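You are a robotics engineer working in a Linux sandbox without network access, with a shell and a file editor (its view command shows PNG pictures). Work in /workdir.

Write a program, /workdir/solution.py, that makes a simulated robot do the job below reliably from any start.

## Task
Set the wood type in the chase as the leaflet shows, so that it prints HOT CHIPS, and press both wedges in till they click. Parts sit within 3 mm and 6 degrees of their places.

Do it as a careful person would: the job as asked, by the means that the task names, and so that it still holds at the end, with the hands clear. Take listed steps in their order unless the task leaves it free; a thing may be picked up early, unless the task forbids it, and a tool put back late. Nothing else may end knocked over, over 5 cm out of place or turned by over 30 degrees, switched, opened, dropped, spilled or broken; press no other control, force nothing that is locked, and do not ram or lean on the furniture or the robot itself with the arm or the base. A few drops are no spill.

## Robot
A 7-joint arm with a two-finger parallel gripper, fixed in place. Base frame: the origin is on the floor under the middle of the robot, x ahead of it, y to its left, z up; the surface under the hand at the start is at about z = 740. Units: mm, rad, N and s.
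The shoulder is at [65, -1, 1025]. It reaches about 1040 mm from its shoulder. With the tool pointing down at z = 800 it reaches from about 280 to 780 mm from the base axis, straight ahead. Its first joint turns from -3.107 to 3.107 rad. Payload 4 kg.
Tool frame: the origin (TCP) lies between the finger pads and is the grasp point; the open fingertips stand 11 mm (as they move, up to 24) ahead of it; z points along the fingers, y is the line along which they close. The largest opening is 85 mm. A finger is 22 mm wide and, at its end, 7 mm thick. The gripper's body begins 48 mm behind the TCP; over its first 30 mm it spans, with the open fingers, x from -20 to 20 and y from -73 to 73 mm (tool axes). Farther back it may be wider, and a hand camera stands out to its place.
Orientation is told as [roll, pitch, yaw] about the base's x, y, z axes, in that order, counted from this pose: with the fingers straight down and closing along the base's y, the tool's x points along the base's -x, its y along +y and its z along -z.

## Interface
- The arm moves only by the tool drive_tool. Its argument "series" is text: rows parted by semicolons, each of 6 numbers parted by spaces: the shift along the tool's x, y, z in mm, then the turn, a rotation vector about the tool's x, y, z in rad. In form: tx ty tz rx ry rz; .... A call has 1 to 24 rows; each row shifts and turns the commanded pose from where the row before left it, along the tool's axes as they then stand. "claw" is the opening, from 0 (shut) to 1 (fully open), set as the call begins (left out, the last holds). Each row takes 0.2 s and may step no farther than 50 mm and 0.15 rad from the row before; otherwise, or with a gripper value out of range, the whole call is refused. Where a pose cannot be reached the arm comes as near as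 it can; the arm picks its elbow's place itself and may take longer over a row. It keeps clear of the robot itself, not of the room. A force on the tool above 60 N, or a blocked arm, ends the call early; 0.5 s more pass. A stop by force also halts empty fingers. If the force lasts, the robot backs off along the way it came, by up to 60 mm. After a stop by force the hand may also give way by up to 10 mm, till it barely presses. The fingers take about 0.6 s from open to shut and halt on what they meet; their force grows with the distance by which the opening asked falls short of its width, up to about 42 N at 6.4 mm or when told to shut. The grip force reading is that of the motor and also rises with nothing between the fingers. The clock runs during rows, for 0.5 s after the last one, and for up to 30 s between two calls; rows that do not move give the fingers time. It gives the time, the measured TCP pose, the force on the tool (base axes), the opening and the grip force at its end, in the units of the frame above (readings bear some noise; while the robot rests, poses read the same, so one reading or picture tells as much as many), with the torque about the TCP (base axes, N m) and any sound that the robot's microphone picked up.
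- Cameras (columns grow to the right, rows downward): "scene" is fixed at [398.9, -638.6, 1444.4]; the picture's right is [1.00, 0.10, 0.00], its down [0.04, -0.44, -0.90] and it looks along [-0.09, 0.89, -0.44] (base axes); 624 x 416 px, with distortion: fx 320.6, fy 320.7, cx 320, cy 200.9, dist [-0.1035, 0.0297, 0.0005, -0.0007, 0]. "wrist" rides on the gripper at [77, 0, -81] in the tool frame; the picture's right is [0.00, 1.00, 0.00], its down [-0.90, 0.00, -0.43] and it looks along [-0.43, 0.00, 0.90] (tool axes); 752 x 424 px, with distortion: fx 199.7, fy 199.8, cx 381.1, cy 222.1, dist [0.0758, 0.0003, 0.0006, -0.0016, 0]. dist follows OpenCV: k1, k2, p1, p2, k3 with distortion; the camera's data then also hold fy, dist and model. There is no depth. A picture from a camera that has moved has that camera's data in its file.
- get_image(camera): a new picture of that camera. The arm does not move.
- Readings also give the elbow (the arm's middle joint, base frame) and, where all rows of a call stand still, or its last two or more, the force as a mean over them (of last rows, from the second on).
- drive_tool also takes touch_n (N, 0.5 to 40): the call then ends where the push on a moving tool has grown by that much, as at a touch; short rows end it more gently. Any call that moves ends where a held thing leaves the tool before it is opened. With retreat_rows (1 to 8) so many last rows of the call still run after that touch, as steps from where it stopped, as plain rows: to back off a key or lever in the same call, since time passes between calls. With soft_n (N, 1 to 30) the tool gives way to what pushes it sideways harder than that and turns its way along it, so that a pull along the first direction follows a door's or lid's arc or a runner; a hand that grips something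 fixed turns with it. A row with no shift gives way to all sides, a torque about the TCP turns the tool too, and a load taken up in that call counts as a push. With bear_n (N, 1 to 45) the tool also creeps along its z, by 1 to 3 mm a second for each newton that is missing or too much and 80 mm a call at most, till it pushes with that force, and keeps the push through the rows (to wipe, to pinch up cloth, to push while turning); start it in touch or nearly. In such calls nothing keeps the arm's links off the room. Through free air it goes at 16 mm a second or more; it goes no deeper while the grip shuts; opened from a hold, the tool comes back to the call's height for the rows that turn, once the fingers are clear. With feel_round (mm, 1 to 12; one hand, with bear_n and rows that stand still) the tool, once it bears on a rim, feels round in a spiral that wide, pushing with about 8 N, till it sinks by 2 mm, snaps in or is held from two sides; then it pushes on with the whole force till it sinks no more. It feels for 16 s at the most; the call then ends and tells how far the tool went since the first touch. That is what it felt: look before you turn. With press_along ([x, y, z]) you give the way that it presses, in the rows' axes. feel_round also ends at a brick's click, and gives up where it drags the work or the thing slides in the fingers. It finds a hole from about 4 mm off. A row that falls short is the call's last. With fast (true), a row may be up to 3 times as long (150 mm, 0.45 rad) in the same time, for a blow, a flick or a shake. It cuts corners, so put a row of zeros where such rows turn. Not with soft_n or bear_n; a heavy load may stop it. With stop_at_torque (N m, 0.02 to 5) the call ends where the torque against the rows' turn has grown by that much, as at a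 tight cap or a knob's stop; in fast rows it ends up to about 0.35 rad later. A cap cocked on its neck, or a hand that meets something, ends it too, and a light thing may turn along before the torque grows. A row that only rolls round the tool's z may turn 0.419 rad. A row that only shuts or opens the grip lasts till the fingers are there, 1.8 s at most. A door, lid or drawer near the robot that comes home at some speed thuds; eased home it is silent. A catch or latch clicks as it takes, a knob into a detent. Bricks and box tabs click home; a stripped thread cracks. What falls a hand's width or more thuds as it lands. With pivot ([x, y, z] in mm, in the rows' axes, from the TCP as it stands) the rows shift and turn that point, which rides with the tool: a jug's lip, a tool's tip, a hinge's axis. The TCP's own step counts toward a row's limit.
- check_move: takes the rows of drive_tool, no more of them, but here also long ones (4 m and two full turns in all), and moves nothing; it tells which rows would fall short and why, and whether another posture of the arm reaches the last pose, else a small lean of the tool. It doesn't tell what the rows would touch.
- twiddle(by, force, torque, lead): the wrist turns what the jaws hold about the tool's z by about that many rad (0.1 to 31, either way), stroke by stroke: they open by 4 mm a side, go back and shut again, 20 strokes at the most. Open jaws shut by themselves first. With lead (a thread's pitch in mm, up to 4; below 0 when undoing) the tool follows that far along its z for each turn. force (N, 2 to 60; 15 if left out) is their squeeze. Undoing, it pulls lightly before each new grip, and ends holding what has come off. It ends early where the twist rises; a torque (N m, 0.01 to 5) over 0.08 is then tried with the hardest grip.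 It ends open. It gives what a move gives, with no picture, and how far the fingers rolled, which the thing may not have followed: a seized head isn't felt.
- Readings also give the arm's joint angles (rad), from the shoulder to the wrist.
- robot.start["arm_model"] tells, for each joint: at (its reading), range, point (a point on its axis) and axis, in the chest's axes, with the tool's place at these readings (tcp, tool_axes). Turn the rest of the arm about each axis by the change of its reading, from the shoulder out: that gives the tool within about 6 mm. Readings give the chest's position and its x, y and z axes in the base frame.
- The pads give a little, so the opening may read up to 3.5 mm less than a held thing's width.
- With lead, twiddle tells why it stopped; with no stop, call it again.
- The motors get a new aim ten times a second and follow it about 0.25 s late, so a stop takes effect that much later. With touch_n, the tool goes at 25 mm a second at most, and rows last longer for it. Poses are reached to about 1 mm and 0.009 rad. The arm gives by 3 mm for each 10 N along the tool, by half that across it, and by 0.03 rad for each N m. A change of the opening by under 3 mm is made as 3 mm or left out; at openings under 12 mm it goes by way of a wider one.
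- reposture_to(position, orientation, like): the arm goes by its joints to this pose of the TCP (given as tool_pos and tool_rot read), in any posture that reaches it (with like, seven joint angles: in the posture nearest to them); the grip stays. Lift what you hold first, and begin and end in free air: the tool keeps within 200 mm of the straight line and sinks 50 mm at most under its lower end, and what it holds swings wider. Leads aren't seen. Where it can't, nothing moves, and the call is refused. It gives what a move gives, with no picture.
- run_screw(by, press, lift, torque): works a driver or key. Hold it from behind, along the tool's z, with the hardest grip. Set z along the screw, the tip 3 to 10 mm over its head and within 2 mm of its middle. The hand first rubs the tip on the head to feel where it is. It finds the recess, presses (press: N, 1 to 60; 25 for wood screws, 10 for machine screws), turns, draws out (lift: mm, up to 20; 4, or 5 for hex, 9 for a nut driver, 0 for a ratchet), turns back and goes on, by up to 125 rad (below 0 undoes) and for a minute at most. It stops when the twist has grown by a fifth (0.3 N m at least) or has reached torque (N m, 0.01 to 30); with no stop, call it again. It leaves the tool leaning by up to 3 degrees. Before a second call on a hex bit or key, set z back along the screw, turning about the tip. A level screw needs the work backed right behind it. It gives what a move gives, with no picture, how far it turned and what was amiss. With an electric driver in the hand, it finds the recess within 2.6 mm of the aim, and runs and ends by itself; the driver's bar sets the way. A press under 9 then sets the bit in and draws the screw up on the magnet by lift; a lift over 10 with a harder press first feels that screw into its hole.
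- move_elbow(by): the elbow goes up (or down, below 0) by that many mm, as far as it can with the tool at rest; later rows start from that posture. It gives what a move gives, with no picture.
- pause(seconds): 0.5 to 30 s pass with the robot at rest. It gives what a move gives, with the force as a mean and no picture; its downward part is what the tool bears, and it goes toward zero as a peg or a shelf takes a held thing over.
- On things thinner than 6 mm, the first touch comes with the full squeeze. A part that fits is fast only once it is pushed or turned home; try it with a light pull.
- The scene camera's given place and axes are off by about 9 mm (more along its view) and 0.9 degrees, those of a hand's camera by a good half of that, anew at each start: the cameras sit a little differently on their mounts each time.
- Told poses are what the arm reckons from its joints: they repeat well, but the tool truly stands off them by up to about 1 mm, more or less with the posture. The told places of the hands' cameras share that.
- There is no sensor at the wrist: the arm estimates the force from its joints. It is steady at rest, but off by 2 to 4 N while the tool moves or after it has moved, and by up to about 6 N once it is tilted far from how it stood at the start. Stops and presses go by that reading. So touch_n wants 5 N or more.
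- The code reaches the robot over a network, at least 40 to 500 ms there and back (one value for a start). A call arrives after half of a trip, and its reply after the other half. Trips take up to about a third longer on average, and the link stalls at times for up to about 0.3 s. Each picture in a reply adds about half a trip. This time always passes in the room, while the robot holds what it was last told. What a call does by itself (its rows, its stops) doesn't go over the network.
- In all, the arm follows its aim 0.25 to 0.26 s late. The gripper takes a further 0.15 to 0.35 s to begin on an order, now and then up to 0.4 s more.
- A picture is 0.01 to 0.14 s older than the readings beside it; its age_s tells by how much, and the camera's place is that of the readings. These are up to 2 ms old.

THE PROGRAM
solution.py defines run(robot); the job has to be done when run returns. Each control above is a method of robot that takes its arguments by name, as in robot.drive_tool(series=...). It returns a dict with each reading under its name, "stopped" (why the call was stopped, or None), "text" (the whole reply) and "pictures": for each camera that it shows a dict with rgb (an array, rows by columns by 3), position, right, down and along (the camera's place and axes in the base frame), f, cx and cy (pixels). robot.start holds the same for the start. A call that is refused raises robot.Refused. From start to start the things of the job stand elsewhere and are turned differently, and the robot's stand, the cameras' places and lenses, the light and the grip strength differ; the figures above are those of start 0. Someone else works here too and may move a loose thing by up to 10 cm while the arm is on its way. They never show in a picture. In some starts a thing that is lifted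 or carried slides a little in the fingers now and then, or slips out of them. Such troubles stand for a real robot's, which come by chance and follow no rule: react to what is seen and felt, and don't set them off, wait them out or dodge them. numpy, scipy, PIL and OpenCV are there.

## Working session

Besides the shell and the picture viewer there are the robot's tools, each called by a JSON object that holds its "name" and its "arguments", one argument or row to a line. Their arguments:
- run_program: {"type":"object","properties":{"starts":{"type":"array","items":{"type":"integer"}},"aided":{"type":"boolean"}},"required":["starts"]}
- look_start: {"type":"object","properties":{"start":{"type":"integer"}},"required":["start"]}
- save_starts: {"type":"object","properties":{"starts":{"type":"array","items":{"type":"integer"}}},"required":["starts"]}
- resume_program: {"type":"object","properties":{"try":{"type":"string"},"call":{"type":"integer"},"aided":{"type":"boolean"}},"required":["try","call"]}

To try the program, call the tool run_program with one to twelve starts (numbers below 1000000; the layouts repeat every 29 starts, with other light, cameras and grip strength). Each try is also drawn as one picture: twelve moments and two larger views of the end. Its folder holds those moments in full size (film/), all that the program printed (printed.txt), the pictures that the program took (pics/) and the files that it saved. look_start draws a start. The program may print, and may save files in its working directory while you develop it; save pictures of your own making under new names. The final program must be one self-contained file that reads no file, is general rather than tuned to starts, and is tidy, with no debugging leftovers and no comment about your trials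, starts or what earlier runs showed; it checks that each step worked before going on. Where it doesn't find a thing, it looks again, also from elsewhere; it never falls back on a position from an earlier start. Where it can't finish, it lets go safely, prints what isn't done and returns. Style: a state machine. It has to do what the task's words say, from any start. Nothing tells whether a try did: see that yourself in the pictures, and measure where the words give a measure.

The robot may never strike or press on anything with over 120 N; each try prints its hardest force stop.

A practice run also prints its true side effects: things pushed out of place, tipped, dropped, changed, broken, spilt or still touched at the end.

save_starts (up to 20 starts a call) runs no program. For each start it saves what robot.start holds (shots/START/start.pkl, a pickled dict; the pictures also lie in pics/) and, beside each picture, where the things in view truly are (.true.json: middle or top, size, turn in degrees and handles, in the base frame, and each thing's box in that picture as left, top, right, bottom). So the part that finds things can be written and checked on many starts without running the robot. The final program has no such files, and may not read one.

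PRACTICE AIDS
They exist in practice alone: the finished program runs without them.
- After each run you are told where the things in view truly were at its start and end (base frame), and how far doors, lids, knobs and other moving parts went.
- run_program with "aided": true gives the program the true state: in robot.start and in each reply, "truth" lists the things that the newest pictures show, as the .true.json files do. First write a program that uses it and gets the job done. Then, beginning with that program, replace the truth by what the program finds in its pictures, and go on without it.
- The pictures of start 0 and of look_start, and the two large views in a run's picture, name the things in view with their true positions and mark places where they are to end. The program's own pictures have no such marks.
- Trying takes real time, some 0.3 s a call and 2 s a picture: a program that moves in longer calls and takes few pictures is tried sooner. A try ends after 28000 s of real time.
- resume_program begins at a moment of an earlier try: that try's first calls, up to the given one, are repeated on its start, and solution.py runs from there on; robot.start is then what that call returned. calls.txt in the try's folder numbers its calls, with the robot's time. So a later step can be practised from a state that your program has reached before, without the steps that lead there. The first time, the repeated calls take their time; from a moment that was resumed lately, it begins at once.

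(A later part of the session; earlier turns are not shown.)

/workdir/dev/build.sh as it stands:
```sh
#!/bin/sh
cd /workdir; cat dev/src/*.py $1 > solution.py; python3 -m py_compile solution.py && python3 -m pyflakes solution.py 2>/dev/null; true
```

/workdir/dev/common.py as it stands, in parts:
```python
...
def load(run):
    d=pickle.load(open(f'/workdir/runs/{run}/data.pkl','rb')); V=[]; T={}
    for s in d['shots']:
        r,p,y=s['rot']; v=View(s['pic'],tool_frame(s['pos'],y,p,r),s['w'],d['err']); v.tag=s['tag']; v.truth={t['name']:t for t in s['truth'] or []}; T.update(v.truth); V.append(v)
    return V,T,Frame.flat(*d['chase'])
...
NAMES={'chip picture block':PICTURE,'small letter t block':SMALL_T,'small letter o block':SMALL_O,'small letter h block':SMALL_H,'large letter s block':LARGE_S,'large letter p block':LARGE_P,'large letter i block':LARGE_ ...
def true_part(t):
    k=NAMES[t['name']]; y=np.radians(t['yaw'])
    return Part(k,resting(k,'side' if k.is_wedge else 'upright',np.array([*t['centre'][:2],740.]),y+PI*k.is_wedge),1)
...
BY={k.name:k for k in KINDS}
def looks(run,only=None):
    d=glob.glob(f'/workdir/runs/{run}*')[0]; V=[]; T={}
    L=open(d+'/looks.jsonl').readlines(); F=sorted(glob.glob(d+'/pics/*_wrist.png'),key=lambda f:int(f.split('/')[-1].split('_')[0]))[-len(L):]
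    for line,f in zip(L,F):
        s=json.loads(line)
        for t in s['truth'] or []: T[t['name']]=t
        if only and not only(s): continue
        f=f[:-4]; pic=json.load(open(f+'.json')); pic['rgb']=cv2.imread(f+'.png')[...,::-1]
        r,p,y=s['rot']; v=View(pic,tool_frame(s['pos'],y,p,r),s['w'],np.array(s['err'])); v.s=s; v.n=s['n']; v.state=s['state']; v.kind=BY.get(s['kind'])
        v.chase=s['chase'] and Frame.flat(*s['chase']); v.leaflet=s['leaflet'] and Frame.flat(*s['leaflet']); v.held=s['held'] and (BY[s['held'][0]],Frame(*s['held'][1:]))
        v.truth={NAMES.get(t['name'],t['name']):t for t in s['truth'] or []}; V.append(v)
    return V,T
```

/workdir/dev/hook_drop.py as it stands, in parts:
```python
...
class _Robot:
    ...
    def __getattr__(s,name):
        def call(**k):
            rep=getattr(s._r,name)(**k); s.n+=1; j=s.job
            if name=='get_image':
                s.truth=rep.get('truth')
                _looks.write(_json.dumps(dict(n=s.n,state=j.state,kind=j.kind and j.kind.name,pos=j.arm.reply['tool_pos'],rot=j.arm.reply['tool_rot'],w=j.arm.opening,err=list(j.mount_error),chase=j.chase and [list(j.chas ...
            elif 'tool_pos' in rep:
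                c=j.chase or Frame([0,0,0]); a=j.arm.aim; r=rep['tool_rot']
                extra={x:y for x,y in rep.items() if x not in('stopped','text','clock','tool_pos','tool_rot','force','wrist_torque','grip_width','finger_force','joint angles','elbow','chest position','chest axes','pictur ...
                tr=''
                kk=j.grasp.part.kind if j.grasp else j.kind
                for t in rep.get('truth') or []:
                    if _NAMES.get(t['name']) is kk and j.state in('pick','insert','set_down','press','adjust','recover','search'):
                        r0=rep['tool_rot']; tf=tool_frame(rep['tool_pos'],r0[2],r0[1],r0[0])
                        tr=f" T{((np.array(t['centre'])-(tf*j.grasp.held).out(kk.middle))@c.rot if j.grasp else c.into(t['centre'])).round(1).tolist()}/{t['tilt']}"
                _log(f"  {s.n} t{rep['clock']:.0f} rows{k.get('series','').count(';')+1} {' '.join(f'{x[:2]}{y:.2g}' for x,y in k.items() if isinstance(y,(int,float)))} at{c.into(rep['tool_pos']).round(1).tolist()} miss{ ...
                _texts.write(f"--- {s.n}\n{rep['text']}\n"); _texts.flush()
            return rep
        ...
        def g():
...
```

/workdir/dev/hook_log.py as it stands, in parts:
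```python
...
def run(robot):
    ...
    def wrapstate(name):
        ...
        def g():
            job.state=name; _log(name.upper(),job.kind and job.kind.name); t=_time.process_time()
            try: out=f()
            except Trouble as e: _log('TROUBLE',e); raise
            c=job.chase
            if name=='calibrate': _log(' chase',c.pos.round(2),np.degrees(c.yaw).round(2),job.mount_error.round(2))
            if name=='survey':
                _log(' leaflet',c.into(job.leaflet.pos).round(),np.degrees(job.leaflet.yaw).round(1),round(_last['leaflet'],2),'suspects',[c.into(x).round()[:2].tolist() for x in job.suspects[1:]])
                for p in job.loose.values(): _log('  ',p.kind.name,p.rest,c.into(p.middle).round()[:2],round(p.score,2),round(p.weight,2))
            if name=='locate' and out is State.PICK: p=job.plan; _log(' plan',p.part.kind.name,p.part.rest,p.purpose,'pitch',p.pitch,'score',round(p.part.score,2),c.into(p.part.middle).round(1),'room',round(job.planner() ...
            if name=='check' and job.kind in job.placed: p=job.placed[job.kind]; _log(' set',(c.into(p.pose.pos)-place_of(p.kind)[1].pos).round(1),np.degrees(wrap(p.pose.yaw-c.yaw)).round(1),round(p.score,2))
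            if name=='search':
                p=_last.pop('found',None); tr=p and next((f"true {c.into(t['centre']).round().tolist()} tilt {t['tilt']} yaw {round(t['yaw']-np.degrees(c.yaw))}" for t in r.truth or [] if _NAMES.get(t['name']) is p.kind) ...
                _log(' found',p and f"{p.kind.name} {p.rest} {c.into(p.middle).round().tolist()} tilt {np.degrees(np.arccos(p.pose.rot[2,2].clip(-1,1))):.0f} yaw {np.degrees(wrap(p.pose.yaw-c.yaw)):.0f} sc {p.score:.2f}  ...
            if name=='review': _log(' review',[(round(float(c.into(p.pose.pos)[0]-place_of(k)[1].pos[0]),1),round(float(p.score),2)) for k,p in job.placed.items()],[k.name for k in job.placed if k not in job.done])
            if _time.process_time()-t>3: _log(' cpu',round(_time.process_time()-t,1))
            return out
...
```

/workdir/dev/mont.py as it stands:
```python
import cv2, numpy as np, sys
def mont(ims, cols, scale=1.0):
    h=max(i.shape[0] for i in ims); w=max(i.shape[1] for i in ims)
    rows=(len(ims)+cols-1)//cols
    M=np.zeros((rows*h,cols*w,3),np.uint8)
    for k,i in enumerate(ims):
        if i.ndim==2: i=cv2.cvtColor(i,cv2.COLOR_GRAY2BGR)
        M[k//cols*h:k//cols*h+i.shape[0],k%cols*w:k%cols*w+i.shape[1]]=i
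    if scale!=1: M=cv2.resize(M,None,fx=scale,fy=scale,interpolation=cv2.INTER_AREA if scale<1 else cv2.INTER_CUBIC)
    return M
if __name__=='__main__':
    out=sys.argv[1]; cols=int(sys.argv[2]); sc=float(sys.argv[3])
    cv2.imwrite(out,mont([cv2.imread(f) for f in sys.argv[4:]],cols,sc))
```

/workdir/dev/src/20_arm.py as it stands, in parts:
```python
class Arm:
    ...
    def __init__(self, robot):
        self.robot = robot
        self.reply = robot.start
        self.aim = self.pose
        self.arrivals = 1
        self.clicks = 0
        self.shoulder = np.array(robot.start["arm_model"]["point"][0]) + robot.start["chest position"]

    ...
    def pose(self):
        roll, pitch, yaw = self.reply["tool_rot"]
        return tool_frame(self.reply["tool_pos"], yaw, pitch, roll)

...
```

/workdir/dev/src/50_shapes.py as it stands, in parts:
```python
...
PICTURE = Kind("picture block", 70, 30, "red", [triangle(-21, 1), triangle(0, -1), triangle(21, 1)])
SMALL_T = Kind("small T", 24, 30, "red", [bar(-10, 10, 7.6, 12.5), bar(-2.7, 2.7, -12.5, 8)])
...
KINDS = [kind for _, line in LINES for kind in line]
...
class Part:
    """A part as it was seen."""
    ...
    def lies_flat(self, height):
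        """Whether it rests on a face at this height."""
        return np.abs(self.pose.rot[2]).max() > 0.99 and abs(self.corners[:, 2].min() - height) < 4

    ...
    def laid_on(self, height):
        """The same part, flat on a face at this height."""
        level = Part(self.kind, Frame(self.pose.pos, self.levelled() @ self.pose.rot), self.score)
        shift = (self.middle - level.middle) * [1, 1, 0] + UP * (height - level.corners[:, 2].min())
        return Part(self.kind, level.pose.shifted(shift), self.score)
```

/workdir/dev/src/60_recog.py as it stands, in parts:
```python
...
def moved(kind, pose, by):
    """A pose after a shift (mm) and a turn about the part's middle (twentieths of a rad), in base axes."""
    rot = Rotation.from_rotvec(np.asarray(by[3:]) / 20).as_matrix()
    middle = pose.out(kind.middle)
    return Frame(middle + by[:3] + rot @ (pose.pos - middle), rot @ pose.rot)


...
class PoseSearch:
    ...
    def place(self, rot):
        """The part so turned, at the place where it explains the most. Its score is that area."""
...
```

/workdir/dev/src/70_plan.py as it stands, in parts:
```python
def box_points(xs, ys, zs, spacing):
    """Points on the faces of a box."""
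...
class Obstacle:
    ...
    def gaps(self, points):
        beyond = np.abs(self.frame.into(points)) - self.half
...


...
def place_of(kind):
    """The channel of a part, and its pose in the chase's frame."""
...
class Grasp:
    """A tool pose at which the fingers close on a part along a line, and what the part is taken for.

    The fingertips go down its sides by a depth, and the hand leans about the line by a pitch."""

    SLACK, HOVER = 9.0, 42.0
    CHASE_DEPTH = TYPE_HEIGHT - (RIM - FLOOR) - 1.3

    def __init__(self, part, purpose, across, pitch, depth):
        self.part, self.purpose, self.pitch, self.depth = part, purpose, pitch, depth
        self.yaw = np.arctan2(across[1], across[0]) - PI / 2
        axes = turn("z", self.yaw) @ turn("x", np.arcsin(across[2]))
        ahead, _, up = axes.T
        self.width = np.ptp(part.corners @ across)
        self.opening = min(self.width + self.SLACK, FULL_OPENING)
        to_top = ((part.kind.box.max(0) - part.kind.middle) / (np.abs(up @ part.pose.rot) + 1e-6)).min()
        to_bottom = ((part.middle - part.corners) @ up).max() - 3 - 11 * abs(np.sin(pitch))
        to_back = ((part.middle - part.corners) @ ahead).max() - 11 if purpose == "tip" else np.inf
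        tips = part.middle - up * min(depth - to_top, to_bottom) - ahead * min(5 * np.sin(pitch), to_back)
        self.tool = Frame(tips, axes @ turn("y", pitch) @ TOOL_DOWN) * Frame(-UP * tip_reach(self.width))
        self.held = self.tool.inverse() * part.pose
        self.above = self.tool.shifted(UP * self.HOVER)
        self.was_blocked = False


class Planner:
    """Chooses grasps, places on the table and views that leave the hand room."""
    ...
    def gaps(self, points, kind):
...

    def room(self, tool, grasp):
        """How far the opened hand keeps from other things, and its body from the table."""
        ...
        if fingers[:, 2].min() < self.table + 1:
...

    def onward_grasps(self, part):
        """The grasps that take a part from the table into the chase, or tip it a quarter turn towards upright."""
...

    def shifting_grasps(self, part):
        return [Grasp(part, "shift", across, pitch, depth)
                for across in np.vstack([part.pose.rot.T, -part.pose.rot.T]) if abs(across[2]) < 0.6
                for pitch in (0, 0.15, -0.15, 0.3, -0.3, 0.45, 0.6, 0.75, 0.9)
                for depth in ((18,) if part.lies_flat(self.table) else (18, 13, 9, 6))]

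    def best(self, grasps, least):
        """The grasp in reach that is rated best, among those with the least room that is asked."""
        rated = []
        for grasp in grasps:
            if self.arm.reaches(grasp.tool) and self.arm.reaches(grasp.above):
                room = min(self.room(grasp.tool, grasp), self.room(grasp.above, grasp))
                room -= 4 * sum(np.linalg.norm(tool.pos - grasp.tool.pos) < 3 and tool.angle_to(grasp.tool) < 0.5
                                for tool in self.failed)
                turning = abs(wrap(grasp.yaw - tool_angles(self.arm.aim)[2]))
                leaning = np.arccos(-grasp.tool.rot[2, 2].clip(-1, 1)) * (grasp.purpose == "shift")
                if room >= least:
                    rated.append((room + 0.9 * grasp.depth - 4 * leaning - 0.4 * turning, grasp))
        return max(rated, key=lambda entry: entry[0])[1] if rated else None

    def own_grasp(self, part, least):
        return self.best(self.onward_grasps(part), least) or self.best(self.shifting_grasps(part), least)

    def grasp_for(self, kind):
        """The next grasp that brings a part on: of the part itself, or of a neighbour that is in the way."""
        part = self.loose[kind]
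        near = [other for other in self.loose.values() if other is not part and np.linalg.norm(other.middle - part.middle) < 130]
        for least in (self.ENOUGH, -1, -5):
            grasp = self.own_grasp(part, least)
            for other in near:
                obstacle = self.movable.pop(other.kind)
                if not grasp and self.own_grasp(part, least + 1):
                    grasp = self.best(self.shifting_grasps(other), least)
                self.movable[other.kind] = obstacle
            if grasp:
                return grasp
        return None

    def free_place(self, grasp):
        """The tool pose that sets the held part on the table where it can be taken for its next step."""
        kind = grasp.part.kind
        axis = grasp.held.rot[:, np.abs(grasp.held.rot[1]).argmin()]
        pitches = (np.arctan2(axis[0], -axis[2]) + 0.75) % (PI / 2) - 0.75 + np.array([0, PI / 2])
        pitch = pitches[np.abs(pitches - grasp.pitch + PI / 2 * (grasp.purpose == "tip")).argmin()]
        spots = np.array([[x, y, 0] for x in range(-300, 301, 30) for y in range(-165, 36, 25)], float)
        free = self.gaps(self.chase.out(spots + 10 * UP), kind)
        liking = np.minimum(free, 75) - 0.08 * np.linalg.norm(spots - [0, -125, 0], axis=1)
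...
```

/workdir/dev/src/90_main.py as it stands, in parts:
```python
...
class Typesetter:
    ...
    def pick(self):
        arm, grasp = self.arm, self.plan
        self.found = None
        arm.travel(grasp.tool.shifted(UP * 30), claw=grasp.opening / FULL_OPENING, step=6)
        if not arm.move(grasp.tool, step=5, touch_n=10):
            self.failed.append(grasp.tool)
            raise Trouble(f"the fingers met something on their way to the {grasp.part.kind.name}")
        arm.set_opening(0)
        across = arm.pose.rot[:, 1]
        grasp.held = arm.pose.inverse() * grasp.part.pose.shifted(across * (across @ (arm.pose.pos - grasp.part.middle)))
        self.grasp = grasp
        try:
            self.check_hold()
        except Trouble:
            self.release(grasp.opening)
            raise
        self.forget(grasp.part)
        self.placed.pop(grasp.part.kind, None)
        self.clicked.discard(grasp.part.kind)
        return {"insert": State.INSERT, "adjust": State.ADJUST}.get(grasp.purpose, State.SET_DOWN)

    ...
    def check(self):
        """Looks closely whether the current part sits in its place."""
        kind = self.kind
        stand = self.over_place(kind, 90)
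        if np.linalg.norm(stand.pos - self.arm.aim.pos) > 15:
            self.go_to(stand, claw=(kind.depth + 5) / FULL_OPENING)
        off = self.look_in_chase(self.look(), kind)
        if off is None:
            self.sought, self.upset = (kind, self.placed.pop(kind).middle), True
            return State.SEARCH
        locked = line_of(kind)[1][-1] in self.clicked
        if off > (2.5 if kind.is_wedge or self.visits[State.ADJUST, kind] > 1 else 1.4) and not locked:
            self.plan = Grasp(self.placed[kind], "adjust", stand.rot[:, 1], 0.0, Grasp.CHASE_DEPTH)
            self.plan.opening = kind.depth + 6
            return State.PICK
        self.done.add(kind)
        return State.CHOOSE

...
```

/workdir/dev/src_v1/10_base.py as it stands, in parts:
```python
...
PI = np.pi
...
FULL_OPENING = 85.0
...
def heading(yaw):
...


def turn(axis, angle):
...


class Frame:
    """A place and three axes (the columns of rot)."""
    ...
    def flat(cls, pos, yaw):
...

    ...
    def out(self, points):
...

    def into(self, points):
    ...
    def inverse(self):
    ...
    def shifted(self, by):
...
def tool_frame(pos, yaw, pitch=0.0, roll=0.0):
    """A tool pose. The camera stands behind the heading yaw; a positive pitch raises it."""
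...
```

View /tmp/a.png

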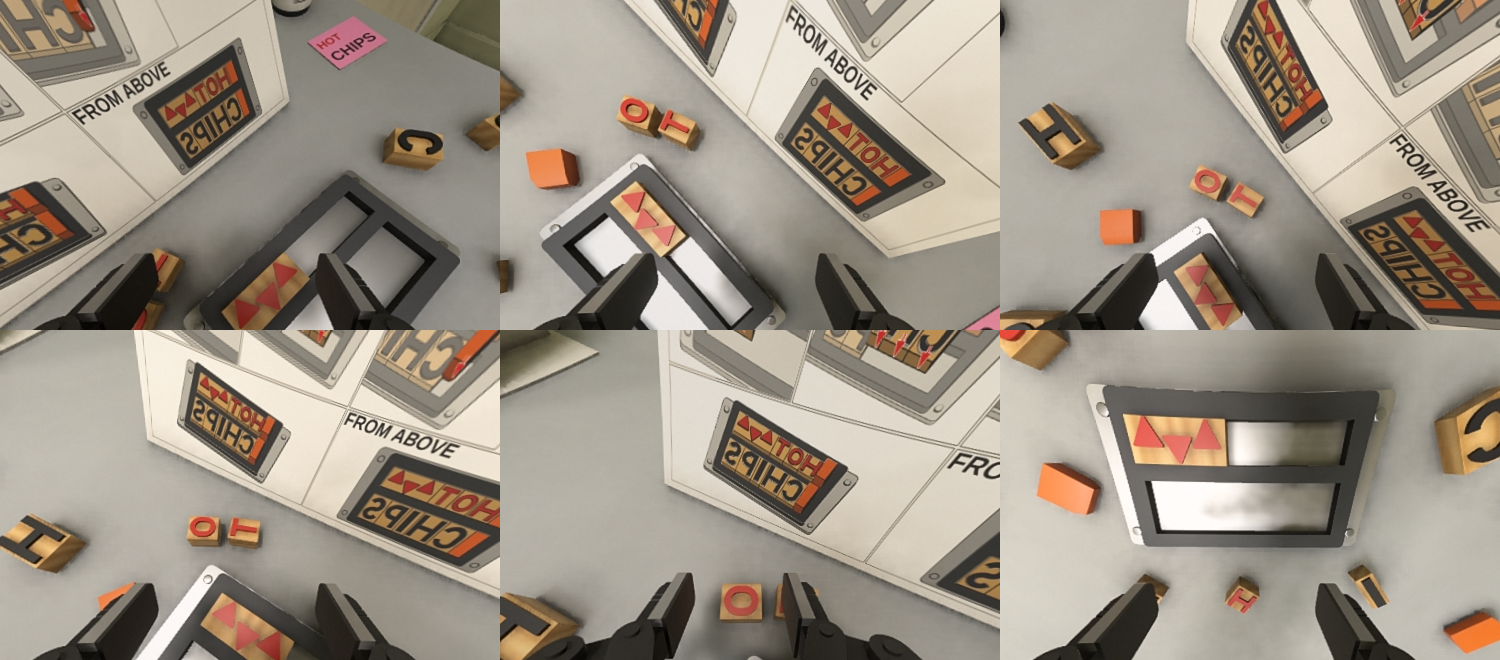

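```bash
cd /workdir/dev; cat > mc.py <<'E'
from common import *
import multiprocessing as mp, collections, re
class FA(Arm):
    def __init__(s,sh): s.shoulder=sh; s.aim=tool_frame([0,0,0],-PI/4)
def work(d):
    s=int(d.split('start')[-1]); rng=np.random.default_rng(s)
    J=[json.loads(l) for l in open(d+'/looks.jsonl')]; j=next(j for j in J if j['leaflet']); c=Frame.flat(*j['chase']); L=Frame.flat(*j['leaflet'])
    st=pickle.load(open(f'../shots/{s%29}/start.pkl','rb')); sh=np.array(st['arm_model']['point'][0])+st['chest position']
    T={t['name']:t for cam in('scene','wrist') for t in json.load(open(f'../shots/{s%29}/pics/000_{cam}.true.json'))['things']}
    all_={NAMES[n]:true_part(t) for n,t in T.items() if n in NAMES}; out=[]; arm=FA(sh)
    for k in all_: all_[k]=all_[k].laid_on(c.pos[2])
    while len(out)<int(sys.argv[1]):
        i=rng.integers(11); k=KINDS[i]
        if k not in all_: continue
        loose={q:p for q,p in all_.items() if KINDS.index(q)>=i}; placed={q:Part(q,c*place_of(q)[1],1) for q in KINDS[:i]}
        p=Part(k,loose[k].pose.shifted(rng.uniform(50,100)*heading(rng.uniform(0,7))),1); q=c.into(p.middle)
        pts=p.pose.out(box_points(*zip(k.box.min(0),k.box.max(0)),4))
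        if Planner(arm,c,L,loose,placed,[]).gaps(pts,k).min()<4 or q[1]<-225 or q[0]<-360 or L.into(p.middle)[1]>0 and abs(L.into(p.middle)[0])<230: continue
        loose[k]=p; worst=9; steps=[]; t0=time.time()
        for it in range(7):
            P=Planner(arm,c,L,loose,placed,[]); g=P.grasp_for(k)
            if not g: worst=-99; break
            worst=min(worst,P.room(g.tool,g)); steps.append((g.purpose[0]+('' if g.part.kind is k else 'N'),g.pitch,getattr(g,'roll',0),g.depth))
            del loose[g.part.kind]
            if g.purpose=='insert': break
            try: tool=Planner(arm,c,L,loose,placed,[]).free_place(g)
            except Trouble: worst=-98; break
            loose[g.part.kind]=Part(g.part.kind,tool*g.held,1)
        else: worst=-97
        out.append((worst,s,k.name,q[:2].round().astype(int).tolist(),round(np.linalg.norm(p.middle[:2])),round(-L.into(p.middle)[1]),steps,round(time.time()-t0,1)))
    return out
D={int(d.split('start')[-1])%29:d for d in sorted(glob.glob('../runs/01*'))}
R=[r for o in mp.Pool(2).map(work,list(D.values()),1) for r in o]; w=np.array([r[0] for r in R])
print(len(R),'none',(w<-50).sum(),'<-1',(w<-1).sum(),'<1.5',(w<1.5).sum(),'maxtime',max(r[-1] for r in R), 'rolled',sum(any(s[2] for s in r[6]) for r in R),'shallow',sum(any(s[3]<18 and s[0][0]=='s' for s in r[6]) for r in R))
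for r in sorted(R,key=lambda r:r[0])[:14]: print(round(r[0],1),*r[1:])
E
time python3 mc.py 40
```

```text
560 none 5 <-1 5 <1.5 8 maxtime 0.4 rolled 0 shallow 0
-99 10 small O [-262, 216] 890 -63 [] 0.1
-99 12 large H [-256, 268] 965 -118 [] 0.0
-99 12 large H [-268, 250] 952 -100 [] 0.0
-99 12 large H [-281, 285] 990 -134 [] 0.0
-99 12 large H [-352, 205] 942 -53 [] 0.0
-0.1 8 short wedge [-255, 62] 817 73 [('sN', 0.75, 0, 18), ('sN', 0.45, 0, 18), ('s', 0.45, 0, 18), ('t', 0.85, 0, 18), ('i', 0.0, 0, 14)] 0.4
0.3 12 large I [242, 153] 828 -18 [('s', 0.9, 0, 18), ('i', 0.0, 0, 9.5)] 0.1
1.3 1 small H [-298, 204] 873 -34 [('s', 0.75, 0, 18), ('i', 0.0, 0, 9.5)] 0.0
2.5 25 picture block [-110, -105] 547 270 [('i', 0.0, 0, 9.5)] 0.0
2.5 10 large H [116, 100] 703 48 [('i', 0.0, 0, 9.5)] 0.0
2.5 16 small O [-22, -174] 479 297 [('i', 0.0, 0, 9.5)] 0.0
2.6 5 small H [-155, -61] 592 239 [('i', 0.0, 0, 9.5)] 0.0
2.8 10 large S [-84, -142] 492 292 [('i', 0.0, 0, 9.5)] 0.0
3.2 16 short wedge [102, -92] 572 221 [('t', 0.85, 0, 18), ('i', 0.0, 0, 14)] 0.0
real	0m17.027s
user	0m32.301s
sys	0m0.125s
```

```bash
cd /workdir/dev; python3 - <<'E'
def sub(f,a,b):
    s=open(f).read(); assert s.count(a)==1,(f,a,s.count(a)); open(f,'w').write(s.replace(a,b))
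m='src/90_main.py'; p='src/70_plan.py'
sub(p,'''    The fingertips go down its sides by a depth, and the hand leans about the line by a pitch."""

    SLACK, HOVER = 9.0, 42.0
''','''    The fingertips go down its sides by a depth, opened by a slack. The hand leans about the line by a pitch,
    and along it by a roll, in which case the pads tilt the part as they close."""

    HOVER = 42.0
''')
sub(p,'''    def __init__(self, part, purpose, across, pitch, depth):
        self.part, self.purpose, self.pitch, self.depth = part, purpose, pitch, depth
        self.yaw = np.arctan2(across[1], across[0]) - PI / 2
        axes = turn("z", self.yaw) @ turn("x", np.arcsin(across[2]))
        ahead, _, up = axes.T
        self.width = np.ptp(part.corners @ across)
        self.opening = min(self.width + self.SLACK, FULL_OPENING)
''','''    def __init__(self, part, purpose, across, pitch, depth, roll=0.0, slack=9.0):
        self.part, self.purpose, self.pitch, self.depth, self.roll = part, purpose, pitch, depth, roll
        self.yaw = np.arctan2(across[1], across[0]) - PI / 2
        axes = turn("z", self.yaw) @ turn("x", np.arcsin(across[2]) + roll)
        ahead, line, up = axes.T
        self.width = np.ptp(part.corners @ across)
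        self.opening = min(np.ptp(part.corners @ line) + slack, FULL_OPENING)
        self.gripped = moved(part.kind, part.pose, np.r_[0, 0, 0, 20 * roll * ahead])
        self.merit = 0.9 * depth + 0.4 * slack - 8 * abs(roll)
''')
sub(p,"self.held = self.tool.inverse() * part.pose","self.held = self.tool.inverse() * self.gripped")
sub(p,"self.part, self.purpose, self.pitch, self.depth, self.roll = part, purpose, pitch, depth, roll","self.part, self.purpose, self.pitch = part, purpose, pitch")
sub(p,"rated.append((room + 0.9 * grasp.depth - 4","rated.append((room + grasp.merit - 4")
sub(p,'''    def shifting_grasps(self, part):
        return [Grasp(part, "shift", across, pitch, depth)
                for across in np.vstack([part.pose.rot.T, -part.pose.rot.T]) if abs(across[2]) < 0.6
                for pitch in (0, 0.15, -0.15, 0.3, -0.3, 0.45, 0.6, 0.75, 0.9)
                for depth in ((18,) if part.lies_flat(self.table) else (18, 13, 9, 6))]
''','''    def shifting_grasps(self, part, cramped):
        """The grasps that take a part to a better place. For a cramped place there are more of them."""
        depths = (18,) if part.lies_flat(self.table) and not cramped else (18, 13, 9, 6)
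        ways = ((0, 9), (0, 5), (0.2, 7), (-0.2, 7), (0.35, 7), (-0.35, 7)) if cramped else ((0, 9),)
        return [Grasp(part, "shift", across, pitch, depth, roll, slack)
                for across in np.vstack([part.pose.rot.T, -part.pose.rot.T]) if abs(across[2]) < 0.6
                for pitch in (0, 0.15, -0.15, 0.3, -0.3, 0.45, 0.6, 0.75, 0.9, 1.05)
                for depth in depths for roll, slack in ways]
''')
s=open(p).read(); i=s.index('    def own_grasp('); j=s.index('    def free_place(')
s=s[:i]+'''    def grasp_for(self, kind):
        """The next grasp that brings a part on: of the part itself, or of a neighbour that is in the way."""
        part = self.loose[kind]
        near = [other for other in self.loose.values() if 0 < np.linalg.norm(other.middle - part.middle) < 130]
        for cramped, least in ((False, self.ENOUGH), (True, self.ENOUGH), (True, -1), (True, -5)):
            shifting = self.shifting_grasps(part, cramped)
            grasp = self.best(self.onward_grasps(part), least) or self.best(shifting, least)
            for other in near:
                obstacle = self.movable.pop(other.kind)
                if not grasp and self.best(shifting, least + 1):
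                    grasp = self.best(self.shifting_grasps(other, cramped), least)
                self.movable[other.kind] = obstacle
            if grasp:
                return grasp
        return None

'''+s[j:]
open(p,'w').write(s)
sub(m,"grasp.held = arm.pose.inverse() * grasp.part.pose.shifted(","grasp.held = arm.pose.inverse() * grasp.gripped.shifted(")
sub(m,'''Grasp.CHASE_DEPTH)
            self.plan.opening = kind.depth + 6
''','''Grasp.CHASE_DEPTH, slack=6)
''')
sub('mc.py',"g.pitch,getattr(g,'roll',0),g.depth))","g.pitch,round(float(np.arcsin(g.tool.rot[2,1])),2),round(g.merit,1)))")
sub('hook_log.py',"'pitch',p.pitch,'score'","'pitch',f'{p.pitch}'+(f'r{np.arcsin(p.tool.rot[2,1]):.2f}m{p.merit:.0f}' if p.purpose=='shift' else ''),'score'")
E
cat > t29.py <<'E'
from common import *
class FA(Arm):
    def __init__(s): s.shoulder=np.array([65,0,1025.]); s.aim=tool_frame([0,0,0],-PI/4)
V,T=looks('013_start13',lambda s:s['n']==90); v=V[0]; c=v.chase
K={BY[n]:Part(BY[n],Frame(p,r),sc) for n,p,r,sc in v.s['known']}; pl={PICTURE:K.pop(PICTURE)}
P=Planner(FA(),c,v.leaflet,K,pl,[]); t0=time.time(); g=P.grasp_for(SMALL_T); print(g.part.kind.name,g.purpose,g.pitch,np.arcsin(g.tool.rot[2,1]),g.merit,g.opening,P.room(g.tool,g),time.time()-t0)
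E
python3 t29.py; time python3 mc.py 60
```

```text
small T shift -0.15 0.2000000000000001 12.900000000000002 35.05125861031729 8.0 0.9107880592346191
840 none 5 <-1 5 <1.5 6 maxtime 3.0 rolled 3 shallow 3
-99 10 small O [-262, 216] 890 -63 [] 1.2
-99 12 large H [-256, 268] 965 -118 [] 0.4
-99 12 large H [-281, 285] 990 -134 [] 0.3
-99 12 large H [-352, 205] 942 -53 [] 0.5
-99 12 large H [-322, 254] 975 -102 [] 0.3
0.3 8 short wedge [-255, 62] 817 73 [('sN', 0.45, 0.0, 18.2), ('sN', 0.45, 0.0, 19.8), ('s', 0.45, 0.0, 19.8), ('t', 0.85, 0.0, 19.8), ('i', 0.0, 0.0, 16.2)] 3.0
1.6 12 large I [242, 153] 828 -18 [('s', 0.9, 0.0, 18.2), ('i', 0.0, -0.0, 12.2)] 1.2
1.6 1 small H [-298, 204] 873 -34 [('s', 1.05, 0.0, 19.8), ('i', 0.0, -0.0, 12.2)] 0.0
1.6 4 small T [58, -169] 441 341 [('s', 1.05, 0.0, 19.8), ('i', 0.0, 0.0, 12.2)] 0.2
1.8 12 large H [-268, 250] 952 -100 [('s', 1.05, -0.2, 6.6), ('i', 0.0, 0.0, 12.2)] 0.2
1.9 4 short wedge [-129, -132] 542 275 [('t', 0.85, 0.0, 19.8), ('i', 0.0, -0.0, 16.2)] 0.1
1.9 16 short wedge [104, -115] 550 244 [('t', 0.85, 0.0, 19.8), ('i', 0.0, 0.0, 16.2)] 0.0
2.5 25 picture block [-110, -105] 547 270 [('i', 0.0, 0.0, 12.2)] 0.0
2.5 10 large H [116, 100] 703 48 [('i', 0.0, 0.0, 12.2)] 0.0
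real	0m29.619s
user	0m56.289s
sys	0m0.132s
```

```bash
cd /workdir/dev; ./build.sh dev/hook_log.py
```

```text
(no output)
```

{"name": "run_program", "arguments": {
  "starts": [13,20,17,18,19,0],
  "aided": true
}}

```text
start 13: the program ran to its end; ended at 601 s after 352 calls; force stops 0; side effects: none; picture: runs/014_start13/film.png
truly, at the start (base frame, mm): chip picture block middle [264.0, 542.0, 752.0], turned -178.0 degrees; small letter t block middle [577.0, 569.0, 752.0], turned 69.0 degrees; small letter o block middle [467.0, 649.0, 752.0], turned 76.0 degrees; small letter h block middle [413.0, 403.0, 752.0], turned -80.0 degrees; large letter s block middle [683.0, 289.0, 752.0], turned 31.0 degrees; large letter p block middle [330.0, 480.0, 752.0], turned -84.0 degrees; large letter i block middle [523.0, 312.0, 752.0], turned -7.0 degrees; large letter h block middle [318.0, 666.0, 752.0], turned 49.0 degrees; large letter c block middle [653.0, 386.0, 752.0], turned -13.0 degrees; short wedge middle [388.0, 588.0, 748.0], turned -77.0 degrees; long wedge middle [575.0, 171.0, 748.0], turned 91.0 degrees; tube lid middle [90.0, 641.0, 748.0], turned -45.0 degrees; tube lid middle [152.0, 704.0, 748.0], turned -45.0 degrees; fake chip stack middle [33.0, 698.0, 758.0], turned -45.0 degrees
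truly, at the end (base frame, mm): chip picture block middle [490.0, 544.0, 760.0], turned -45.0 degrees; small letter t block middle [523.0, 510.0, 760.0], turned -45.0 degrees; small letter o block middle [542.0, 492.0, 760.0], turned 135.0 degrees; small letter h block middle [561.0, 473.0, 760.0], turned -45.0 degrees; large letter s block middle [439.0, 521.0, 760.0], turned 135.0 degrees; large letter p block middle [460.0, 500.0, 760.0], turned -45.0 degrees; large letter i block middle [478.0, 482.0, 760.0], turned -45.0 degrees; large letter h block middle [497.0, 463.0, 760.0], turned -45.0 degrees; large letter c block middle [522.0, 438.0, 760.0], turned -45.0 degrees; short wedge middle [577.0, 457.0, 765.0], turned -45.0 degrees; long wedge middle [540.0, 421.0, 765.0], turned -45.0 degrees; title type leaflet middle [636.0, 728.0, 873.0], turned -41.0 degrees; proof card middle [850.0, 433.0, 741.0], turned -52.0 degrees; tube lid middle [152.0, 704.0, 748.0], turned -45.0 degrees; tube lid middle [214.0, 766.0, 748.0], turned -45.0 degrees
The type is set and both wedges have clicked.

start 20: the program ran to its end; ended at 477 s after 283 calls; force stops 0; side effects: none; picture: runs/014_start20/film.png
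truly, at the start (base frame, mm): chip picture block middle [461.0, 541.0, 752.0], turned -33.0 degrees; small letter t block middle [431.0, 279.0, 752.0], turned 141.0 degrees; small letter o block middle [106.0, 530.0, 752.0], turned -86.0 degrees; small letter h block middle [177.0, 375.0, 752.0], turned 86.0 degrees; large letter s block middle [556.0, 288.0, 752.0], turned -124.0 degrees; large letter p block middle [312.0, 610.0, 752.0], turned 101.0 degrees; large letter i block middle [617.0, 349.0, 752.0], turned -2.0 degrees; large letter h block middle [231.0, 691.0, 752.0], turned 69.0 degrees; large letter c block middle [515.0, 224.0, 752.0], turned 156.0 degrees; short wedge middle [191.0, 530.0, 748.0], turned 3.0 degrees; long wedge middle [228.0, 445.0, 748.0], turned -23.0 degrees
truly, at the end (base frame, mm): chip picture block middle [384.0, 508.0, 760.0], turned -45.0 degrees; small letter t block middle [417.0, 475.0, 760.0], turned -45.0 degrees; small letter o block middle [435.0, 458.0, 760.0], turned -45.0 degrees; small letter h block middle [455.0, 438.0, 760.0], turned 135.0 degrees; large letter s block middle [333.0, 486.0, 760.0], turned -45.0 degrees; large letter p block middle [354.0, 465.0, 760.0], turned -46.0 degrees; large letter i block middle [372.0, 447.0, 760.0], turned -45.0 degrees; large letter h block middle [391.0, 428.0, 760.0], turned -45.0 degrees; large letter c block middle [416.0, 403.0, 760.0], turned -45.0 degrees; short wedge middle [470.0, 422.0, 765.0], turned -45.0 degrees; long wedge middle [434.0, 385.0, 765.0], turned -45.0 degrees; title type leaflet middle [572.0, 657.0, 873.0], turned -39.0 degrees; proof card middle [744.0, 398.0, 741.0], turned -52.0 degrees; tube lid middle [46.0, 668.0, 748.0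], turned -45.0 degrees; tube lid middle [108.0, 730.0, 748.0], turned -45.0 degrees
The type is set and both wedges have clicked.

start 17: the program ran to its end; ended at 326 s after 173 calls; force stops 0; side effects: none; picture: runs/014_start17/film.png
truly, at the start (base frame, mm): chip picture block middle [299.0, 353.0, 752.0], turned -50.0 degrees; small letter t block middle [300.0, 426.0, 752.0], turned 3.0 degrees; small letter o block middle [338.0, 633.0, 752.0], turned 54.0 degrees; small letter h block middle [256.0, 459.0, 752.0], turned -90.0 degrees; large letter s block middle [403.0, 268.0, 752.0], turned -50.0 degrees; large letter p block middle [251.0, 560.0, 752.0], turned -24.0 degrees; large letter i block middle [507.0, 212.0, 752.0], turned 165.0 degrees; large letter h block middle [116.0, 528.0, 752.0], turned 9.0 degrees; large letter c block middle [646.0, 260.0, 752.0], turned -128.0 degrees; short wedge middle [366.0, 767.0, 748.0], turned 176.0 degrees; long wedge middle [163.0, 405.0, 748.0], turned 142.0 degrees
truly, at the end (base frame, mm): chip picture block middle [420.0, 473.0, 760.0], turned -45.0 degrees; small letter t block middle [454.0, 439.0, 760.0], turned -45.0 degrees; small letter o block middle [472.0, 421.0, 760.0], turned 135.0 degrees; small letter h block middle [491.0, 402.0, 760.0], turned -45.0 degrees; large letter s block middle [403.0, 268.0, 752.0], turned -50.0 degrees; large letter p block middle [251.0, 560.0, 752.0], turned -24.0 degrees; large letter i block middle [507.0, 212.0, 752.0], turned 165.0 degrees; large letter h block middle [116.0, 528.0, 752.0], turned 9.0 degrees; large letter c block middle [646.0, 260.0, 752.0], turned -128.0 degrees; short wedge middle [366.0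, 767.0, 748.0], turned 176.0 degrees; long wedge middle [163.0, 405.0, 748.0], turned 142.0 degrees; title type leaflet middle [599.0, 621.0, 873.0], turned -41.0 degrees; proof card middle [779.0, 362.0, 741.0], turned -52.0 degrees; tube lid middle [81.0, 633.0, 748.0], turned -45.0 degrees; tube lid middle [143.0, 695.0, 748.0], turned -45.0 degrees
LOCATE: the short wedge can't be reached
LOCATE: the short wedge can't be reached
LOCATE: the short wedge can't be reached
LOCATE: the short wedge can't be reached
LOCATE: the short wedge can't be reached
LOCATE: the short wedge can't be reached
LOCATE: the short wedge can't be reached
LOCATE: the short wedge can't be reached
LOCATE: the short wedge can't be reached
LOCATE: the short wedge can't be reached
LOCATE: the short wedge can't be reached
Not done: short wedge, large S, large P, large I, large H, large C, long wedge

start 18: the program ran to its end; ended at 571 s after 357 calls; force stops 0; side effects: none; picture: runs/014_start18/film.png
truly, at the start (base frame, mm): chip picture block middle [453.0, 211.0, 752.0], turned -94.0 degrees; small letter t block middle [350.0, 325.0, 752.0], turned 149.0 degrees; small letter o block middle [408.0, 541.0, 752.0], turned -31.0 degrees; small letter h block middle [596.0, 267.0, 752.0], turned -59.0 degrees; large letter s block middle [675.0, 365.0, 752.0], turned 86.0 degrees; large letter p block middle [203.0, 450.0, 752.0], turned 20.0 degrees; large letter i block middle [695.0, 282.0, 752.0], turned 139.0 degrees; large letter h block middle [281.0, 377.0, 752.0], turned 169.0 degrees; large letter c block middle [772.0, 274.0, 752.0], turned -177.0 degrees; short wedge middle [319.0, 586.0, 748.0], turned 89.0 degrees; long wedge middle [624.0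, 71.0, 748.0], turned -52.0 degrees; title type leaflet middle [630.0, 640.0, 873.0], turned -51.0 degrees
truly, at the end (base frame, mm): chip picture block middle [491.0, 473.0, 760.0], turned -45.0 degrees; small letter t block middle [524.0, 439.0, 760.0], turned -45.0 degrees; small letter o block middle [542.0, 422.0, 760.0], turned -45.0 degrees; small letter h block middle [561.0, 403.0, 760.0], turned -45.0 degrees; large letter s block middle [439.0, 451.0, 760.0], turned -45.0 degrees; large letter p block middle [460.0, 430.0, 760.0], turned -45.0 degrees; large letter i block middle [478.0, 412.0, 760.0], turned 135.0 degrees; large letter h block middle [497.0, 393.0, 760.0], turned 135.0 degrees; large letter c block middle [522.0, 368.0, 760.0], turned -45.0 degrees; short wedge middle [577.0, 387.0, 765.0], turned -45.0 degrees; long wedge middle [540.0, 350.0, 765.0], turned -45.0 degrees; title type leaflet middle [630.0, 640.0, 873.0], turned -51.0 degrees; proof card middle [850.0, 362.0, 741.0], turned -52.0 degrees; tube lid middle [152.0, 633.0, 748.0], turned -45.0 degrees; tube lid middle [214.0, 695.0, 748.0], turned -45.0 degrees
INSERT: the arm was stopped on its way (stopped in row 2: the held thing left the tool; the commanded pose is now the measured one)
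The type is set and both wedges have clicked.

start 19: the program ran to its end; ended at 652 s after 314 calls; force stops 0; side effects: none; picture: runs/014_start19/film.png
truly, at the start (base frame, mm): chip picture block middle [491.0, 421.0, 752.0], turned 146.0 degrees; small letter t block middle [588.0, 194.0, 752.0], turned -25.0 degrees; small letter o block middle [369.0, 231.0, 752.0], turned -55.0 degrees; small letter h block middle [190.0, 553.0, 752.0], turned 93.0 degrees; large letter s block middle [319.0, 272.0, 752.0], turned -150.0 degrees; large letter p block middle [219.0, 318.0, 752.0], turned 100.0 degrees; large letter i block middle [421.0, 203.0, 752.0], turned -99.0 degrees; large letter h block middle [258.0, 441.0, 752.0], turned -95.0 degrees; large letter c block middle [656.0, 246.0, 752.0], turned -124.0 degrees; short wedge middle [280.0, 200.0, 748.0], turned -166.0 degrees; long wedge middle [497.0, 116.0, 748.0], turned -157.0 degrees; title type leaflet middle [558.0, 569.0, 873.0], turned -47.0 degrees; proof card middle [779.0, 291.0, 741.0], turned -52.0 degrees
truly, at the end (base frame, mm): chip picture block middle [420.0, 403.0, 760.0], turned -45.0 degrees; small letter t block middle [452.0, 369.0, 760.0], turned -45.0 degrees; small letter o block middle [470.0, 351.0, 760.0], turned -45.0 degrees; small letter h block middle [490.0, 332.0, 760.0], turned 135.0 degrees; large letter s block middle [368.0, 380.0, 760.0], turned 135.0 degrees; large letter p block middle [390.0, 358.0, 760.0], turned -45.0 degrees; large letter i block middle [407.0, 341.0, 760.0], turned -45.0 degrees; large letter h block middle [426.0, 321.0, 760.0], turned -45.0 degrees; large letter c block middle [452.0, 296.0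, 760.0], turned -45.0 degrees; short wedge middle [506.0, 316.0, 765.0], turned -45.0 degrees; long wedge middle [469.0, 279.0, 765.0], turned -45.0 degrees; title type leaflet middle [558.0, 569.0, 873.0], turned -47.0 degrees; proof card middle [779.0, 291.0, 741.0], turned -52.0 degrees; tube lid middle [81.0, 562.0, 748.0], turned -45.0 degrees; tube lid middle [143.0, 624.0, 748.0], turned -45.0 degrees
The type is set and both wedges have clicked.

start 0: the program ran to its end; ended at 529 s after 331 calls; force stops 0; side effects: none; picture: runs/014_start0/film.png
truly, at the start (base frame, mm): chip picture block middle [188.0, 695.0, 752.0], turned -146.0 degrees; small letter t block middle [114.0, 488.0, 752.0], turned -116.0 degrees; small letter o block middle [237.0, 602.0, 752.0], turned -65.0 degrees; small letter h block middle [90.0, 685.0, 752.0], turned 35.0 degrees; large letter s block middle [375.0, 268.0, 752.0], turned -146.0 degrees; large letter p block middle [172.0, 511.0, 752.0], turned -125.0 degrees; large letter i block middle [605.0, 394.0, 752.0], turned 144.0 degrees; large letter h block middle [292.0, 664.0, 752.0], turned 12.0 degrees; large letter c block middle [320.0, 312.0, 752.0], turned -112.0 degrees; short wedge middle [280.0, 419.0, 748.0], turned 149.0 degrees; long wedge middle [131.0, 591.0, 748.0], turned -80.0 degrees; tube lid middle [-52.0, 641.0, 748.0], turned -45.0 degrees; tube lid middle [10.0, 704.0, 748.0], turned -45.0 degrees
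truly, at the end (base frame, mm): chip picture block middle [348.0, 544.0, 760.0], turned -45.0 degrees; small letter t block middle [381.0, 510.0, 760.0], turned -45.0 degrees; small letter o block middle [399.0, 493.0, 760.0], turned -45.0 degrees; small letter h block middle [419.0, 473.0, 760.0], turned 135.0 degrees; large letter s block middle [297.0, 521.0, 760.0], turned 135.0 degrees; large letter p block middle [319.0, 500.0, 760.0], turned -44.0 degrees; large letter i block middle [336.0, 482.0, 760.0], turned 135.0 degrees; large letter h block middle [355.0, 463.0, 760.0], turned 135.0 degrees; large letter c block middle [381.0, 438.0, 760.0], turned -45.0 degrees; short wedge middle [435.0, 457.0, 765.0], turned -45.0 degrees; long wedge middle [398.0, 420.0, 765.0], turned -45.0 degrees; title type leaflet middle [503.0, 683.0, 873.0], turned -46.0 degrees; proof card middle [708.0, 433.0, 741.0], turned -52.0 degrees; tube lid middle [10.0, 704.0, 748.0], turned -45.0 degrees; tube lid middle [73.0, 766.0, 748.0], turned -45.0 degrees
The type is set and both wedges have clicked.
```

```bash
cd /workdir/dev; python3 b2.py 014; grep -h "plan.*r-\?0\.[1-9]" ../runs/014*/log.txt
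```

```text
== 014_start0 {'SURVEY': 1, 'PICK': 19, 'SEARCH': 0, 'ADJUST': 2, 'RECOVER': 0} low 0.85 end 0.1 -0.2 -0.4 0.7 0.3 0.3 0.0 -0.1 -0.1 0.9 0.2
== 014_start13 {'SURVEY': 1, 'PICK': 20, 'SEARCH': 0, 'ADJUST': 1, 'RECOVER': 0} low 0.87 end -0.4 -0.5 0.5 0.3 -0.5 -0.4 -0.8 -0.0 -0.3 0.3 -0.4
== 014_start17 {'SURVEY': 1, 'PICK': 6, 'SEARCH': 2, 'ADJUST': 1, 'RECOVER': 10} low 0.85 end 0.5 0.8 1.2 1.4
    the short wedge can't be reached
== 014_start18 {'SURVEY': 1, 'PICK': 22, 'SEARCH': 1, 'ADJUST': 5, 'RECOVER': 1} low 0.85 end 0.6 0.7 0.6 0.6 0.2 0.1 -0.5 -1.0 -0.7 0.6 0.3
    (row 2: the held thing left the tool)
== 014_start19 {'SURVEY': 1, 'PICK': 18, 'SEARCH': 1, 'ADJUST': 3, 'RECOVER': 0} low 0.85 end -0.6 -0.8 -1.1 -0.0 -0.6 -0.6 -0.3 -0.7 -0.7 0.4 -0.6
== 014_start20 {'SURVEY': 1, 'PICK': 15, 'SEARCH': 0, 'ADJUST': 1, 'RECOVER': 0} low 0.89 end 0.2 -0.4 -0.5 -0.5 -0.3 -0.0 -0.3 -0.0 -0.3 -0.6 -0.2
```

```bash
cd /workdir; ls; ls dev dev/src; wc -l dev/src/*.py; cat runs/014_start17/log.txt | tail -40
```

```text
__pycache__
dev
pics
runs
shots
solution.py
start0
dev:
b2.py
bench_check.py
bench_rec.py
bench_search.py
bench_survey.py
brief.py
build.sh
cam.py
common.py
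fitch.py
hook_collect.py
hook_drop.py
hook_log.py
lib0.py
m1.png
m2.png
mc.py
mont.py
old_recog.py
src
src_v1
t1.py
t10.py
t11.py
t12.py
t13.py
t14.py
t2.py
t20.py
t21.py
t22.py
t23.py
t24.py
t25.py
t26.py
t27.py
t28.py
t29.py
t3.py
t4.py
t5.py
t6.py
t7.py
t8.py
t9.py
tab.py

dev/src:
10_base.py
20_arm.py
30_view.py
40_chase.py
45_leaflet.py
50_shapes.py
60_recog.py
70_plan.py
90_main.py
   94 dev/src/10_base.py
  109 dev/src/20_arm.py
   82 dev/src/30_view.py
   77 dev/src/40_chase.py
   40 dev/src/45_leaflet.py
  106 dev/src/50_shapes.py
  316 dev/src/60_recog.py
  212 dev/src/70_plan.py
  514 dev/src/90_main.py
 1550 total
TROUBLE the short wedge can't be reached
RECOVER short wedge
  161 t309 rows1  at[-0.1,-45.7,125.7] miss[-0.0,-0.6,0.6] rpy[0.0,0.1,-90.0] F[-1.6,0.6,-0.4] w85.3 j[1.0,-0.1]  T[-293.7,198.5,7.3]/90  
CHOOSE short wedge
REVIEW short wedge
  162 t310 rows1 cl1 at[-0.5,-44.9,125.5] miss[-0.5,0.3,0.3] rpy[0.0,0.1,-90.0] F[-0.6,0.4,-0.2] w85.3 j[1.0,-0.1]   
 review [(0.2, 0.91), (0.5, 0.86), (0.9, 0.81), (1.1, 0.82)] []
CHOOSE short wedge
LOCATE short wedge
TROUBLE the short wedge can't be reached
RECOVER short wedge
  164 t313 rows1  at[-0.3,-45.0,125.5] miss[-0.3,-0.0,0.4] rpy[0.0,0.1,-90.0] F[-0.6,0.5,-0.2] w85.3 j[1.0,-0.1]  T[-293.7,198.5,7.3]/90  
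CHOOSE short wedge
REVIEW short wedge
  165 t314 rows1 cl1 at[-0.3,-45.0,125.5] miss[-0.2,-0.0,0.3] rpy[0.0,0.1,-90.0] F[-0.7,0.4,-0.2] w85.3 j[1.0,-0.1]   
 review [(0.2, 0.91), (0.5, 0.86), (0.9, 0.81), (1.1, 0.82)] []
CHOOSE short wedge
LOCATE short wedge
TROUBLE the short wedge can't be reached
RECOVER short wedge
  167 t317 rows1  at[-0.3,-45.0,125.5] miss[-0.3,-0.0,0.4] rpy[0.0,0.1,-90.0] F[-0.6,0.3,-0.3] w85.3 j[1.0,-0.1]  T[-293.7,198.5,7.3]/90  
CHOOSE short wedge
REVIEW short wedge
  168 t318 rows1 cl1 at[-0.3,-45.0,125.5] miss[-0.2,-0.0,0.3] rpy[0.0,0.1,-90.0] F[-0.7,0.4,-0.3] w85.3 j[1.0,-0.1]   
 review [(0.1, 0.91), (0.5, 0.86), (0.9, 0.8), (1.1, 0.81)] []
CHOOSE short wedge
LOCATE short wedge
TROUBLE the short wedge can't be reached
RECOVER short wedge
  170 t321 rows1  at[-0.3,-45.0,125.5] miss[-0.3,-0.0,0.4] rpy[0.0,0.1,-90.0] F[-0.6,0.4,-0.2] w85.3 j[1.0,-0.1]  T[-293.7,198.5,7.3]/90  
CHOOSE short wedge
REVIEW short wedge
  171 t322 rows1 cl1 at[-0.4,-45.1,124.4] miss[-0.3,-0.1,-0.8] rpy[0.0,0.1,-90.0] F[-0.6,0.3,-0.1] w85.3 j[1.0,-0.1]   
 review [(0.5, 0.91), (0.8, 0.86), (1.2, 0.81), (1.4, 0.82)] []
CHOOSE short wedge
LOCATE short wedge
TROUBLE the short wedge can't be reached
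GIVE_UP short wedge
LEAVE short wedge
  173 t326 rows4 cl1 at[-0.0,-59.7,200.5] miss[0.0,-14.7,75.6] rpy[0.0,0.0,-90.0] F[-1.5,2.2,-3.1] w85.3 j[1.1,-0.1]   
```

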